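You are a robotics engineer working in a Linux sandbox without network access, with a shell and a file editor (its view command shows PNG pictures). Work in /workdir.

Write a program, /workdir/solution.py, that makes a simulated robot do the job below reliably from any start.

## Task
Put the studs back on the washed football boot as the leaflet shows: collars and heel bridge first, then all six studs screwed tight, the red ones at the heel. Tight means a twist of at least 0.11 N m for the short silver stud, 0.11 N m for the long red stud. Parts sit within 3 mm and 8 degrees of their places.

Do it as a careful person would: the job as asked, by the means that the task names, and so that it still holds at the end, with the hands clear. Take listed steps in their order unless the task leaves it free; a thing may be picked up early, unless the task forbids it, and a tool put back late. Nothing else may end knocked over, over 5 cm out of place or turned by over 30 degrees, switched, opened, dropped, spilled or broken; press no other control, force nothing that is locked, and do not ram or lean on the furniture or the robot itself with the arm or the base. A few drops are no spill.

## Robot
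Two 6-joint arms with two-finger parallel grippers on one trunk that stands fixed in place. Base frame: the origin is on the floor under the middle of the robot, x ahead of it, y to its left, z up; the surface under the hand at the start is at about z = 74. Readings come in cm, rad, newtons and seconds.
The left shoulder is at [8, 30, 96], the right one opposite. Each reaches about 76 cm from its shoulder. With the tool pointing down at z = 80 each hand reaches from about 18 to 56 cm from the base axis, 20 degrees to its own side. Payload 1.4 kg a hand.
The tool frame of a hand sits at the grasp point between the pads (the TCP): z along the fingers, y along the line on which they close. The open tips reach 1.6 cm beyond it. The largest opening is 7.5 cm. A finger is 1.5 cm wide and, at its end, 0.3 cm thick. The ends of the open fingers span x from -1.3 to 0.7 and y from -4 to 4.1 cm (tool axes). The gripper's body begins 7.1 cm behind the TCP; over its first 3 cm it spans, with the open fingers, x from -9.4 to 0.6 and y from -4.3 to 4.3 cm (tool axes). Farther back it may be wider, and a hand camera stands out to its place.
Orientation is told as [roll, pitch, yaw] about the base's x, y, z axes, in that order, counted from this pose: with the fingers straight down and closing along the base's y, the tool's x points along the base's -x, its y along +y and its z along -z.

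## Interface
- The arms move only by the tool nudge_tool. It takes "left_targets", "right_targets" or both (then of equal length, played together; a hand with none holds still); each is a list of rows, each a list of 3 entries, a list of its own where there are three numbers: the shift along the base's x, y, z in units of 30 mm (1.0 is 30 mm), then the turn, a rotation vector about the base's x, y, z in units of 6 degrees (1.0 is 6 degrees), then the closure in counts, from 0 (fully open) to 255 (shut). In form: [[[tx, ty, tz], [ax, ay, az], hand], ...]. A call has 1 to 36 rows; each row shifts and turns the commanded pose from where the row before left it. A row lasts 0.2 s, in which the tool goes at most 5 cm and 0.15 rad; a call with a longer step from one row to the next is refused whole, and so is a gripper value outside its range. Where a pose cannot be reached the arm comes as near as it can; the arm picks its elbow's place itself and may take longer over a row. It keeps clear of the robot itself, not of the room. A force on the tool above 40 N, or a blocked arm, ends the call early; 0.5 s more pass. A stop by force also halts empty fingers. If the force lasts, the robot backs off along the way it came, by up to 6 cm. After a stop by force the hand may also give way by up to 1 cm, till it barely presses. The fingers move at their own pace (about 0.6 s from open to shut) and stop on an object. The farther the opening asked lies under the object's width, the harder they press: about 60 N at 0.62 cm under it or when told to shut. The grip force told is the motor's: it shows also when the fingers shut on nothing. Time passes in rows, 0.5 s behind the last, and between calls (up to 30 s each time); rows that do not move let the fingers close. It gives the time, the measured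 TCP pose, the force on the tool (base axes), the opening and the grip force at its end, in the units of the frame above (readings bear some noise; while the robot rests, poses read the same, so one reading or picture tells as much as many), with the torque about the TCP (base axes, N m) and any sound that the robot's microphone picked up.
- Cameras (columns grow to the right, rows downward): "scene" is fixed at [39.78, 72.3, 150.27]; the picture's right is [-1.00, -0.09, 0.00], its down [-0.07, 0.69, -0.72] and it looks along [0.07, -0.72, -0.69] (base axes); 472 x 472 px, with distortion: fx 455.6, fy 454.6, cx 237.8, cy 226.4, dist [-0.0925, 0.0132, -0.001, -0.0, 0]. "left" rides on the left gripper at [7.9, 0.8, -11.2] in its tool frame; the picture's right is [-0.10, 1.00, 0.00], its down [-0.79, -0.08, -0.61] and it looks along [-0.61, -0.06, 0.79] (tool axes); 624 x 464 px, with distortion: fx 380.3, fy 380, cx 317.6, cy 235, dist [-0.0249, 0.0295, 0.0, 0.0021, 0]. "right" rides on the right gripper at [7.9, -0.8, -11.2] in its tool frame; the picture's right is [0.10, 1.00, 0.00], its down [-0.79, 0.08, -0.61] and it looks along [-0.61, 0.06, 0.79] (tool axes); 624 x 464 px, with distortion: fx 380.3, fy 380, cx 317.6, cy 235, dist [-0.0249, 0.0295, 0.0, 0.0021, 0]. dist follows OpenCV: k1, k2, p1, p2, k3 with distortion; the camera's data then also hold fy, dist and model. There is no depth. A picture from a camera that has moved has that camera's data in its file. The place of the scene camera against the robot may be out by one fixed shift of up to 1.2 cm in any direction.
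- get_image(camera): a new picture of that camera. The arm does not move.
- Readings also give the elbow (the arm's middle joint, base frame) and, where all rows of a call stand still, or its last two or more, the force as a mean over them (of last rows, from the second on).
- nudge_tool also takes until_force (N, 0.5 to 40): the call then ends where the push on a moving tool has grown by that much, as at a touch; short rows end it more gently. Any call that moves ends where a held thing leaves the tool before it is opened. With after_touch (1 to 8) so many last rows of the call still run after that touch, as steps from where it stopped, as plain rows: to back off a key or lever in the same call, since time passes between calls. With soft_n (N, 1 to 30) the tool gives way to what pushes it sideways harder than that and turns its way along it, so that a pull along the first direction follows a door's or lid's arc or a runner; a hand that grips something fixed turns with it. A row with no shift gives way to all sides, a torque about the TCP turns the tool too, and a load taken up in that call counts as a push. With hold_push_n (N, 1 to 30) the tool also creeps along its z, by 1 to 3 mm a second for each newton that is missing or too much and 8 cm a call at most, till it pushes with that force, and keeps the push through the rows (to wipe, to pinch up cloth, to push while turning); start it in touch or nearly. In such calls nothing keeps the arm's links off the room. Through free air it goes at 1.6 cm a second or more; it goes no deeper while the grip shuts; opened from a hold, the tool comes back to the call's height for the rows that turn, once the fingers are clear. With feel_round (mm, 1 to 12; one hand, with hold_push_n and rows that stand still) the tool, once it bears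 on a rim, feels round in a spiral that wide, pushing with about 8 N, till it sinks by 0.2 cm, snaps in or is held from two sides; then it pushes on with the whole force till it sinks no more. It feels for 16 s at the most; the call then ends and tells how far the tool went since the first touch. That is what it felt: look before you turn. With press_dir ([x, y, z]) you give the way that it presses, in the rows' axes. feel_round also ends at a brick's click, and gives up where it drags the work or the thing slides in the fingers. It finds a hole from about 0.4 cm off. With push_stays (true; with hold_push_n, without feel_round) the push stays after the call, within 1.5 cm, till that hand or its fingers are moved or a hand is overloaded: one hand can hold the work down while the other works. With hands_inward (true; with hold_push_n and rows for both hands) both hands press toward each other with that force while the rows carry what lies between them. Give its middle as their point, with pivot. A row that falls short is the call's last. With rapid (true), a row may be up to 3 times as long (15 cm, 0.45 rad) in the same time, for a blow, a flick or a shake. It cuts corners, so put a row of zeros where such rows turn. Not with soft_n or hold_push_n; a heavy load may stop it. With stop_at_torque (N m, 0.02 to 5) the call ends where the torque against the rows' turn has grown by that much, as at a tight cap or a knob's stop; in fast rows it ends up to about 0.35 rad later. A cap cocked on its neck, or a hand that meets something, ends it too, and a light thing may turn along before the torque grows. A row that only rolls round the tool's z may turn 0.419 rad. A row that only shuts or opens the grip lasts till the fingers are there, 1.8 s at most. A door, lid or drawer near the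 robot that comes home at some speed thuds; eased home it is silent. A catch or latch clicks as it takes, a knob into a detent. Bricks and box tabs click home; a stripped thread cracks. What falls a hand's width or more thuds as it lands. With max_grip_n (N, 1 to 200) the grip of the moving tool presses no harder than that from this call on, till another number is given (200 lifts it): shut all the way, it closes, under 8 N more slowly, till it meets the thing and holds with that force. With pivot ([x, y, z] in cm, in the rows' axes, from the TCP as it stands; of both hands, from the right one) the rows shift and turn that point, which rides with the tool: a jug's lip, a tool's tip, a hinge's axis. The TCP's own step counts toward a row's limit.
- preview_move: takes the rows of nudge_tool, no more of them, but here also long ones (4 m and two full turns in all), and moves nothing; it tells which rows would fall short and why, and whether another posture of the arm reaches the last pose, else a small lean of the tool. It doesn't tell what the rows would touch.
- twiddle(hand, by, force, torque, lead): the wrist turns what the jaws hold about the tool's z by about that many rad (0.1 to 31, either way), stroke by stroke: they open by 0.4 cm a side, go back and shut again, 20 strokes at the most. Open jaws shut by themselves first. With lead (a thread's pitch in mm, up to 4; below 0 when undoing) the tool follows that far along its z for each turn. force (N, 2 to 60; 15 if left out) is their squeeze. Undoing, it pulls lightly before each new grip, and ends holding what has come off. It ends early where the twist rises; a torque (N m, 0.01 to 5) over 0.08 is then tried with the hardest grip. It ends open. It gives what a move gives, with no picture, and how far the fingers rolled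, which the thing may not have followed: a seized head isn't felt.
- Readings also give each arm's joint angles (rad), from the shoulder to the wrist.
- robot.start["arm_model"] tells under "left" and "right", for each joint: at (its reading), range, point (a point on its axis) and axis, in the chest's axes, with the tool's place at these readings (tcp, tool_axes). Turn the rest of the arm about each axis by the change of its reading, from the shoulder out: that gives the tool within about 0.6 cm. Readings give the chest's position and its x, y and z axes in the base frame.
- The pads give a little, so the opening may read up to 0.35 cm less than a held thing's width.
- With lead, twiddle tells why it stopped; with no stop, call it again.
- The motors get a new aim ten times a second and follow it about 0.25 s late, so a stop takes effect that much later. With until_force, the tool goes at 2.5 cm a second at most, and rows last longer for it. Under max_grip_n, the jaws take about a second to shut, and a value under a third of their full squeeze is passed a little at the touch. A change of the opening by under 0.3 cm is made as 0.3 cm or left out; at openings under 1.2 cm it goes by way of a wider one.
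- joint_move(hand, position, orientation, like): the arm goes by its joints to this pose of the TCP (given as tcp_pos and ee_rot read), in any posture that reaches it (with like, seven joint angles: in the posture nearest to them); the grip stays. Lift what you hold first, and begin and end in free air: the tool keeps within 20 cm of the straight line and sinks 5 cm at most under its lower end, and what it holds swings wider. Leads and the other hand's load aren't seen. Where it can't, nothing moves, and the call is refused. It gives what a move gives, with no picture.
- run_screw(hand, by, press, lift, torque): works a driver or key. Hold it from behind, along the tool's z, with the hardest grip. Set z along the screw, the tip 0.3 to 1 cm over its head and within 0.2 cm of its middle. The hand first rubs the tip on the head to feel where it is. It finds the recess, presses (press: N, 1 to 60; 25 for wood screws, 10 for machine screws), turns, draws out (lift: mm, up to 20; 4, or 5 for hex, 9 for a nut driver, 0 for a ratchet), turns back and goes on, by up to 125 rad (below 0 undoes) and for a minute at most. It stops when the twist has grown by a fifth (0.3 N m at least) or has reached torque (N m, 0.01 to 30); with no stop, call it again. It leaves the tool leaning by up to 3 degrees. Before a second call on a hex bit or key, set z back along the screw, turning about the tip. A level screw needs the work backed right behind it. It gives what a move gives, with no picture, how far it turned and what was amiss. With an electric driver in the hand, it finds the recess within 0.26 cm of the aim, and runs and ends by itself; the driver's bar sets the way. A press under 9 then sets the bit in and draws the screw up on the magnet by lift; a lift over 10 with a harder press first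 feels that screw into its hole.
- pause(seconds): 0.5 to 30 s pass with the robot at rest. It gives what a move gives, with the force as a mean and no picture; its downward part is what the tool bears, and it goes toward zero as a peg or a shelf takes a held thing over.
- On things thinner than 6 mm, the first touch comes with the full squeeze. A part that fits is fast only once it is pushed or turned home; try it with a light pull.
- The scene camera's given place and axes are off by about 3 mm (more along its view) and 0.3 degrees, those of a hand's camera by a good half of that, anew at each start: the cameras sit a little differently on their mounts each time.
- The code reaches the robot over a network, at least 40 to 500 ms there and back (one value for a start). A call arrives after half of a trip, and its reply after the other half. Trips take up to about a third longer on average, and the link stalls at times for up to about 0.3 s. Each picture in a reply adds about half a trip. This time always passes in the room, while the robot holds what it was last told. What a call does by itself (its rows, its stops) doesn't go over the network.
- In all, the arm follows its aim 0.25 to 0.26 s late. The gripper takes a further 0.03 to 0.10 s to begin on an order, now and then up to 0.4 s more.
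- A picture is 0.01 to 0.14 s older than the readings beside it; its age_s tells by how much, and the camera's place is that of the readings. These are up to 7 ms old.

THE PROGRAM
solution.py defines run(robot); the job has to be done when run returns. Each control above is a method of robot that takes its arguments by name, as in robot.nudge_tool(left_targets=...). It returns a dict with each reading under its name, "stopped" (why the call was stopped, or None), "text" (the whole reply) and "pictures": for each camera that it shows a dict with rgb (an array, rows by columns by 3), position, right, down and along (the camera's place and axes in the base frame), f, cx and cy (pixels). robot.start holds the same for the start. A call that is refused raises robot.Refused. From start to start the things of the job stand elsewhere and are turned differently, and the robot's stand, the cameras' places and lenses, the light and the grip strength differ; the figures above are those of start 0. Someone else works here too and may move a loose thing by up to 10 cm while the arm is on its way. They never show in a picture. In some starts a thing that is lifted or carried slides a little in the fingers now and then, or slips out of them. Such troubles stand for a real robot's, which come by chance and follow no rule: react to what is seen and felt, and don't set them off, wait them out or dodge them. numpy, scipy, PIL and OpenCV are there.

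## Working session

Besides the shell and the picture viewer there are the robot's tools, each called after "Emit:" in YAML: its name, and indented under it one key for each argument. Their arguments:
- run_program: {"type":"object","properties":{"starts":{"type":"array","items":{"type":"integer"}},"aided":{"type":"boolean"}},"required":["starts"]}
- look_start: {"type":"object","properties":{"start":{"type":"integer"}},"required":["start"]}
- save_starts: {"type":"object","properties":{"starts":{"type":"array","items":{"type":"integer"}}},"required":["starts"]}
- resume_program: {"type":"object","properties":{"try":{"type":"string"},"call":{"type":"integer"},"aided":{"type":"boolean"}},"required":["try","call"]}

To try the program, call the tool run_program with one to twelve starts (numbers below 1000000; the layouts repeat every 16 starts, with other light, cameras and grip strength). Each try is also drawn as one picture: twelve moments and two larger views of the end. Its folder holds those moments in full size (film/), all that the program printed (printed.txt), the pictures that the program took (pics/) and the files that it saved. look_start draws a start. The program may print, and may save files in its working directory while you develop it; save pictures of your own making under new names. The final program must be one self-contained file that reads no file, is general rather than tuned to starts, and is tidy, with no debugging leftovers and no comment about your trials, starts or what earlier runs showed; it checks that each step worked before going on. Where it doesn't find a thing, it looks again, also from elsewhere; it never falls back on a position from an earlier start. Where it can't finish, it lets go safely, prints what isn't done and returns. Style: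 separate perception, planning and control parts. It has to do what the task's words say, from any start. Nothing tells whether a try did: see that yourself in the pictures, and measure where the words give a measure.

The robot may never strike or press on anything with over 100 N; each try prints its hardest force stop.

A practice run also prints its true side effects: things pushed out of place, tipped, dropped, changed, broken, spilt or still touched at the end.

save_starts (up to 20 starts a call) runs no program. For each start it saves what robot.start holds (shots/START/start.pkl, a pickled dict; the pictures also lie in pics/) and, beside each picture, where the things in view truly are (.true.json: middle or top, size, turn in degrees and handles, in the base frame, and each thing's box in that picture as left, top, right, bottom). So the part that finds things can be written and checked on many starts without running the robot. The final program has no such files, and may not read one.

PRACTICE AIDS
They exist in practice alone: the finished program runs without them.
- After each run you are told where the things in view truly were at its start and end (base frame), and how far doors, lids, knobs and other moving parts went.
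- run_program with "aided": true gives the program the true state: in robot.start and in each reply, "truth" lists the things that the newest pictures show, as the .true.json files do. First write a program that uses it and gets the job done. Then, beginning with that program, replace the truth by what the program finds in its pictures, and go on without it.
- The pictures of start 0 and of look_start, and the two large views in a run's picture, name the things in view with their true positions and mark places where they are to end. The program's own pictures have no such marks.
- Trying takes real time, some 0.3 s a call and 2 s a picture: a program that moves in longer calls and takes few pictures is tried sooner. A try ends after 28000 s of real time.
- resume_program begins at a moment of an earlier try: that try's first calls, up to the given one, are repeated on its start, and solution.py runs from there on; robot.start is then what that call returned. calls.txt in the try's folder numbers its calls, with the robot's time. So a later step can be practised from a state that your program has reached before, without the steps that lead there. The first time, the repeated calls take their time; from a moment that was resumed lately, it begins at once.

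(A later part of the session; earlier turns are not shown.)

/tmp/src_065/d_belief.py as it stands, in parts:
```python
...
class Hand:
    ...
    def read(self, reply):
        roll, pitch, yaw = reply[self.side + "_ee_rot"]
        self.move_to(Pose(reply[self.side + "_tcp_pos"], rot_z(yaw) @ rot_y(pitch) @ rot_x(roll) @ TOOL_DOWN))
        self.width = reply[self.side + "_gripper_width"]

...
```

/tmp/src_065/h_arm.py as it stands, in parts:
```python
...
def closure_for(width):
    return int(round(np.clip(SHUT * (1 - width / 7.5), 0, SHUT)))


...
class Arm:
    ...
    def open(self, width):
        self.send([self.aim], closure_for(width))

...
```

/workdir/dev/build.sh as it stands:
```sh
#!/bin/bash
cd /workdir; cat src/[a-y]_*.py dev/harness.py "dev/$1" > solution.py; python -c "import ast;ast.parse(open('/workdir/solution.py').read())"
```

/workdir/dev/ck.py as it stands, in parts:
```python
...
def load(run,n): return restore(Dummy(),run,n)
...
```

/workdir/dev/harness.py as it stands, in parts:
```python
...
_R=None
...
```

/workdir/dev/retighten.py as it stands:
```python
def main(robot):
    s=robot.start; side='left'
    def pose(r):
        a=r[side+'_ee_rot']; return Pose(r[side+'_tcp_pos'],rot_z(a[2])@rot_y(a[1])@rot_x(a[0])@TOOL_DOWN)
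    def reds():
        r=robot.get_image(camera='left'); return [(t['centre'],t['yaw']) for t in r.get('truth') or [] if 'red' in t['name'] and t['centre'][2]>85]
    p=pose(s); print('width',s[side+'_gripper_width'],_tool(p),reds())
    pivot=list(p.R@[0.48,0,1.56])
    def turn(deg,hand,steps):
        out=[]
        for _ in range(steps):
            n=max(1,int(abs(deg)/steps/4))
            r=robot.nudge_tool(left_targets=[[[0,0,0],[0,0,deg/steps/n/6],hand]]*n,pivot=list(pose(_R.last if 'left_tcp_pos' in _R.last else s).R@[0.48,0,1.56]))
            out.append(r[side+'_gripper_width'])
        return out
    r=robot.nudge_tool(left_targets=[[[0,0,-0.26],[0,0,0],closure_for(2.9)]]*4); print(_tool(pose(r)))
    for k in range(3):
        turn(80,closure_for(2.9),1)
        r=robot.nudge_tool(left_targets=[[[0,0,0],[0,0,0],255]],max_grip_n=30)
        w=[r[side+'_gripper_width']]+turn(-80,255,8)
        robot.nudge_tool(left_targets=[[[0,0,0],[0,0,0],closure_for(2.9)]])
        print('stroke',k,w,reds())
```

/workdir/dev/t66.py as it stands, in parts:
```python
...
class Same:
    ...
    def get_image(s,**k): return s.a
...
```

Emit:
resume_program:
  try: "066_start469"
  call: 1005
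  aided: true

```text
start 469: the program ran to its end; ended at 1898 s after 38 calls; force stops 0; side effects: none; picture: runs/068_start469/film.png
truly, at the start (base frame, cm): yellow stud collar middle [28.2, 4.3, 74.5], turned 68.0 degrees; yellow stud collar middle [33.8, 23.0, 74.5], turned -116.0 degrees; yellow stud collar middle [44.3, 23.0, 74.5], turned -73.0 degrees; short silver stud middle [38.9, -21.3, 76.0], turned -92.0 degrees; short silver stud middle [51.6, -31.6, 74.7], turned 78.0 degrees; short silver stud middle [43.4, -21.5, 76.0], turned -58.0 degrees; short silver stud middle [43.2, -26.1, 76.0], turned -41.0 degrees; long red stud middle [47.9, -21.7, 76.3], turned -24.0 degrees; long red stud middle [47.7, -26.3, 76.3], turned -7.0 degrees; stud block middle [43.3, -23.8, 75.0], turned -92.0 degrees
truly, at the end (base frame, cm): yellow stud collar middle [48.0, -12.0, 89.8], turned 13.0 degrees; yellow stud collar middle [52.4, -12.0, 89.8], turned -166.0 degrees; yellow stud collar middle [46.6, -6.0, 89.8], turned 58.0 degrees; yellow stud collar middle [52.9, -6.0, 89.8], turned -113.0 degrees; white heel bridge middle [50.0, 6.7, 89.8], turned 90.0 degrees; short silver stud middle [52.9, -6.0, 90.3], turned -118.0 degrees; short silver stud middle [46.7, -6.0, 90.3], turned 45.0 degrees; short silver stud middle [48.0, -12.0, 90.3], turned -79.0 degrees; short silver stud middle [52.4, -12.0, 90.3], turned -89.0 degrees; long red stud middle [52.0, 6.8, 90.6], turned 70.0 degrees; leaflet middle [81.4, -1.5, 87.3], turned -86.0 degrees; stud block middle [42.7, -24.0, 75.0], turned -91.0 degrees
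width 2.9 [51.93  6.11 96.3 ] y-87 t37 [([52.0, 6.8, 90.6], 70.0)]
[51.95  6.1  92.78] y-87 t36
stroke 0 [0.0, 0.0, 0.0, 0.0, 0.0, 0.0, 0.0, 0.0, 0.0] [([52.0, 6.8, 90.6], 70.0)]
stroke 1 [1.12, 0.0, 0.0, 0.0, 0.0, 0.0, 0.0, 0.0, 0.0] [([52.0, 6.8, 90.6], 70.0)]
stroke 2 [0.0, 0.0, 0.0, 0.0, 0.0, 0.0, 0.0, 0.0, 0.0] [([52.0, 6.8, 90.6], 70.0)]
END calls 38 time 1897.1 cpu 1
```

```bash
cd /workdir/dev; python - <<'E'
s=open('retighten.py').read()
s=s.replace("""        r=robot.nudge_tool(left_targets=[[[0,0,0],[0,0,0],255]],max_grip_n=30)
""","""        for _ in range(7):
            r=robot.nudge_tool(left_targets=[[[0,0,0],[0,0,0],255]],max_grip_n=30); print('  z %.2f w'%r['left_tcp_pos'][2],r['left_gripper_width'],end='')
            if r['left_gripper_width']>1.2: break
            robot.nudge_tool(left_targets=[[[0,0,0],[0,0,0],closure_for(2.9)]])
            robot.nudge_tool(left_targets=[[[0,0,-0.08],[0,0,0],closure_for(2.9)]])
        print()
""")
open('retighten.py','w').write(s)
E
./build.sh retighten.py
```

```text
(no output)
```

Emit:
resume_program:
  try: "066_start469"
  call: 1005
  aided: true

```text
start 469: the program ran to its end; ended at 1973 s after 98 calls; force stops 0; side effects: stud tip5 is still touched; picture: runs/069_start469/film.png
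truly, at the start (base frame, cm): yellow stud collar middle [28.2, 4.3, 74.5], turned 68.0 degrees; yellow stud collar middle [33.8, 23.0, 74.5], turned -116.0 degrees; yellow stud collar middle [44.3, 23.0, 74.5], turned -73.0 degrees; short silver stud middle [38.9, -21.3, 76.0], turned -92.0 degrees; short silver stud middle [51.6, -31.6, 74.7], turned 78.0 degrees; short silver stud middle [43.4, -21.5, 76.0], turned -58.0 degrees; short silver stud middle [43.2, -26.1, 76.0], turned -41.0 degrees; long red stud middle [47.9, -21.7, 76.3], turned -24.0 degrees; long red stud middle [47.7, -26.3, 76.3], turned -7.0 degrees; stud block middle [43.3, -23.8, 75.0], turned -92.0 degrees
truly, at the end (base frame, cm): yellow stud collar middle [48.0, -12.0, 89.8], turned 13.0 degrees; yellow stud collar middle [52.4, -12.0, 89.8], turned -166.0 degrees; yellow stud collar middle [46.6, -6.0, 89.8], turned 58.0 degrees; yellow stud collar middle [52.9, -6.0, 89.8], turned -113.0 degrees; white heel bridge middle [50.0, 6.7, 89.8], turned 90.0 degrees; short silver stud middle [52.9, -6.0, 90.3], turned -118.0 degrees; short silver stud middle [46.7, -6.0, 90.3], turned 45.0 degrees; short silver stud middle [48.0, -12.0, 90.3], turned -79.0 degrees; short silver stud middle [52.4, -12.0, 90.3], turned -89.0 degrees; long red stud middle [52.0, 6.8, 90.6], turned 70.0 degrees; leaflet middle [81.4, -1.5, 87.3], turned -86.0 degrees; stud block middle [42.7, -24.0, 75.0], turned -91.0 degrees
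width 2.9 [51.93  6.11 96.3 ] y-87 t37 [([52.0, 6.8, 90.6], 70.0)]
[51.95  6.1  92.78] y-87 t36
  z 93.49 w 0.0  z 93.47 w 0.0  z 93.19 w 0.0  z 93.11 w 0.02  z 92.88 w 0.0  z 92.60 w 0.92  z 92.65 w 0.0
stroke 0 [0.0, 0.0, 0.0, 0.0, 0.0, 0.0, 0.0, 0.0, 0.0] [([52.0, 6.8, 90.6], 70.0)]
  z 92.48 w 0.0  z 92.32 w 0.0  z 92.13 w 0.0  z 92.00 w 0.0  z 91.86 w 0.0  z 91.68 w 0.0  z 91.56 w 0.0
stroke 1 [0.0, 0.0, 0.0, 0.0, 0.0, 0.0, 0.0, 0.0, 0.0] [([52.0, 6.8, 90.6], 70.0)]
  z 91.04 w 0.0  z 91.11 w 0.0  z 91.10 w 0.0  z 91.13 w 0.0  z 91.00 w 0.0  z 90.94 w 0.0  z 90.77 w 0.0
stroke 2 [0.0, 0.0, 0.0, 0.0, 0.0, 0.0, 0.0, 0.0, 0.0] [([52.0, 6.8, 90.6], 70.0)]
END calls 98 time 1973.0 cpu 1
```

```bash
cd /workdir/dev; cat > retighten.py <<'E'
def main(robot):
    s=robot.start; OPEN=closure_for(2.9)
    def reds():
        r=robot.get_image(camera='left'); return [t['yaw'] for t in r.get('truth') or [] if 'red' in t['name'] and t['centre'][2]>85]
    def go(rows,**k): return robot.nudge_tool(left_targets=rows,**k)
    def turn(deg,hand,steps):
        out=[]
        for _ in range(steps):
            n=max(1,int(abs(deg)/steps/4)); p=np.array(_R.last['left_tcp_pos'])
            out.append(go([[[0,0,0],[0,0,deg/steps/n/6],hand]]*n,pivot=[52.0-p[0],6.8-p[1],0])['left_gripper_width'])
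        return out
    def find():
        for _ in range(8):
            r=go([[[0,0,0],[0,0,0],255]],max_grip_n=30); print('  z %.2f w'%r['left_tcp_pos'][2],r['left_gripper_width'],end='')
            if r['left_gripper_width']>1.2: print(); return True
            go([[[0,0,0],[0,0,0],OPEN]]); go([[[0,0,-0.07],[0,0,0],OPEN]])
    print('before',reds())
    go([[[0,0,-0.24],[0,0,0],OPEN]]*4)
    if not find(): return
    for k in range(2):
        go([[[0,0,0],[0,0,0],OPEN]]); turn(60,OPEN,2); reds()
        if not find(): return
        w=turn(-60,255,6); go([[[0,0,0],[0,0,0],OPEN]]); print('stroke',k,w,reds())
    go([[[0,0,0.5],[0,0,0],OPEN]]*3)
E
./build.sh retighten.py
```

```text
(no output)
```

Emit:
resume_program:
  try: "066_start469"
  call: 1005
  aided: true

```text
start 469: the program ran to its end; ended at 1876 s after 26 calls; force stops 0; side effects: none; picture: runs/070_start469/film.png
truly, at the start (base frame, cm): yellow stud collar middle [28.2, 4.3, 74.5], turned 68.0 degrees; yellow stud collar middle [33.8, 23.0, 74.5], turned -116.0 degrees; yellow stud collar middle [44.3, 23.0, 74.5], turned -73.0 degrees; short silver stud middle [38.9, -21.3, 76.0], turned -92.0 degrees; short silver stud middle [51.6, -31.6, 74.7], turned 78.0 degrees; short silver stud middle [43.4, -21.5, 76.0], turned -58.0 degrees; short silver stud middle [43.2, -26.1, 76.0], turned -41.0 degrees; long red stud middle [47.9, -21.7, 76.3], turned -24.0 degrees; long red stud middle [47.7, -26.3, 76.3], turned -7.0 degrees; stud block middle [43.3, -23.8, 75.0], turned -92.0 degrees
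truly, at the end (base frame, cm): yellow stud collar middle [48.0, -12.0, 89.8], turned 13.0 degrees; yellow stud collar middle [52.4, -12.0, 89.8], turned -166.0 degrees; yellow stud collar middle [46.6, -6.0, 89.8], turned 58.0 degrees; yellow stud collar middle [52.9, -6.0, 89.8], turned -113.0 degrees; white heel bridge middle [50.0, 6.7, 89.8], turned 90.0 degrees; short silver stud middle [52.9, -6.0, 90.3], turned -118.0 degrees; short silver stud middle [46.7, -6.0, 90.3], turned 45.0 degrees; short silver stud middle [48.0, -12.0, 90.3], turned -79.0 degrees; short silver stud middle [52.4, -12.0, 90.3], turned -89.0 degrees; long red stud middle [52.0, 6.8, 90.6], turned 70.0 degrees; leaflet middle [81.4, -1.5, 87.3], turned -86.0 degrees; stud block middle [42.7, -24.0, 75.0], turned -91.0 degrees
before [70.0]
  z 93.14 w 0.0  z 92.95 w 0.0  z 92.85 w 0.0  z 92.66 w 0.0  z 92.59 w 0.0  z 92.37 w 0.0  z 92.05 w 0.0  z 92.02 w 0.0END calls 26 time 1875.8 cpu 0
```

```bash
cd /workdir; ls runs/070_start469/pics | tail -4; python - <<'E'
import cv2,glob,numpy as np,json
fs=['runs/066_start469/pics/1049_left.png',sorted(glob.glob('runs/070_start469/pics/*left.png'),key=lambda f:int(f.split('/')[-1].split('_')[0]))[-1]]
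for f in fs: j=json.load(open(f[:-3]+'json')); print(f,j['position'],j['along'])
cv2.imwrite('pics/m.png',np.hstack([cv2.imread(f)[::-1,::-1][150:464,130:500] for f in fs]))
E
```

```text
1074_left.json
1074_left.png
runs/066_start469/pics/1049_left.png [40.5, -0.16, 97.55] [0.8206, 0.466, -0.3309]
runs/070_start469/pics/1074_left.png [51.92, 19.22, 100.61] [-0.0034, -0.9621, -0.2724]
```

View /workdir/pics/m.png

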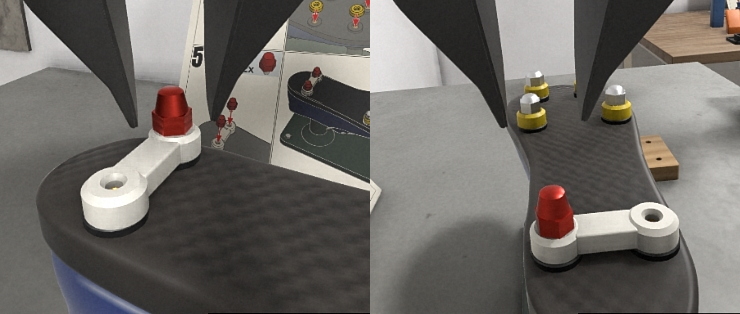

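```bash
cd /workdir/dev; sed -i 's/go(\[\[\[0,0,-0.24\],\[0,0,0\],OPEN\]\]\*4)/go([[[0,0.2,0],[0,0,0],OPEN]]*2); go([[[0,0,-0.25],[0,0,0],OPEN]]*4); print(_R.last["left_tcp_pos"],reds())/' retighten.py; ./build.sh retighten.py; grep -c "0,0.2,0" ../solution.py
```

```text
1
```

Emit:
resume_program:
  try: "066_start469"
  call: 1005
  aided: true

```text
start 469: the program ran to its end; ended at 1895 s after 41 calls; force stops 0; side effects: none; picture: runs/071_start469/film.png
truly, at the start (base frame, cm): yellow stud collar middle [28.2, 4.3, 74.5], turned 68.0 degrees; yellow stud collar middle [33.8, 23.0, 74.5], turned -116.0 degrees; yellow stud collar middle [44.3, 23.0, 74.5], turned -73.0 degrees; short silver stud middle [38.9, -21.3, 76.0], turned -92.0 degrees; short silver stud middle [51.6, -31.6, 74.7], turned 78.0 degrees; short silver stud middle [43.4, -21.5, 76.0], turned -58.0 degrees; short silver stud middle [43.2, -26.1, 76.0], turned -41.0 degrees; long red stud middle [47.9, -21.7, 76.3], turned -24.0 degrees; long red stud middle [47.7, -26.3, 76.3], turned -7.0 degrees; stud block middle [43.3, -23.8, 75.0], turned -92.0 degrees
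truly, at the end (base frame, cm): yellow stud collar middle [48.0, -12.0, 89.8], turned 13.0 degrees; yellow stud collar middle [52.4, -12.0, 89.8], turned -166.0 degrees; yellow stud collar middle [46.6, -6.0, 89.8], turned 58.0 degrees; yellow stud collar middle [52.9, -6.0, 89.8], turned -113.0 degrees; white heel bridge middle [50.0, 6.7, 89.8], turned 90.0 degrees; short silver stud middle [52.9, -6.0, 90.3], turned -118.0 degrees; short silver stud middle [46.7, -6.0, 90.3], turned 45.0 degrees; short silver stud middle [48.0, -12.0, 90.3], turned -79.0 degrees; short silver stud middle [52.4, -12.0, 90.3], turned -89.0 degrees; long red stud middle [52.0, 6.8, 90.6], turned 70.0 degrees; leaflet middle [81.4, -1.5, 87.3], turned -86.0 degrees; stud block middle [42.7, -24.0, 75.0], turned -91.0 degrees
before [70.0]
[51.95, 7.43, 92.84] [70.0]
  z 92.79 w 1.43
  z 93.23 w 0.99  z 93.21 w 1.01  z 93.15 w 1.03  z 92.58 w 1.45
stroke 0 [1.39, 1.3, 1.32, 1.41, 1.45, 0.99] [70.0]
  z 92.36 w 1.45
stroke 1 [1.39, 1.3, 1.32, 1.34, 0.0, 0.0] [70.0]
END calls 41 time 1895.1 cpu 1
```

```bash
cd /workdir; cat src/[a-y]_*.py > solution.py; cmp solution.py runs/066_start469/solution.py && cmp solution.py runs/065_start472/solution.py && echo "identical to the tested file"; python -c "import solution; print(solution.run)"; rm -rf __pycache__; sed -n 1,26p solution.py; grep -n -i -E "truth|pickle|imwrite|imread|debug|trial|[^.]\bopen\(" solution.py; grep -n "print(" solution.py; cat runs/06[56]_start*/printed.txt | sort | uniq -c
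```

```text
identical to the tested file
<function run at 0x7f78f7b65800>
import contextlib
import functools
import heapq
import itertools
import re
from collections import Counter, namedtuple

import cv2
import numpy as np
from scipy import ndimage
from scipy.linalg import block_diag
from scipy.signal import find_peaks
from scipy.spatial import ConvexHull

# =============================================================================
# Geometry and kinematics (cm, rad)
# =============================================================================

UP = np.array([0.0, 0.0, 1.0])
DEG = np.pi / 180
SIDES = ("left", "right")
TOOL_DOWN = np.diag([-1.0, 1.0, -1.0])


def rot_x(a):
    c, s = np.cos(a), np.sin(a)
1507:    def open(self, width):
2086:                print(f"Trouble: {mishap}.")
2105:            print("Not done:", ", ".join(f"{count} x {kind}" for kind, count in left.items()))
      1 Trouble: the bridge is not where it was.
      2 Trouble: the collar is not where it was.
      1 Trouble: the fingers missed the collar.
```

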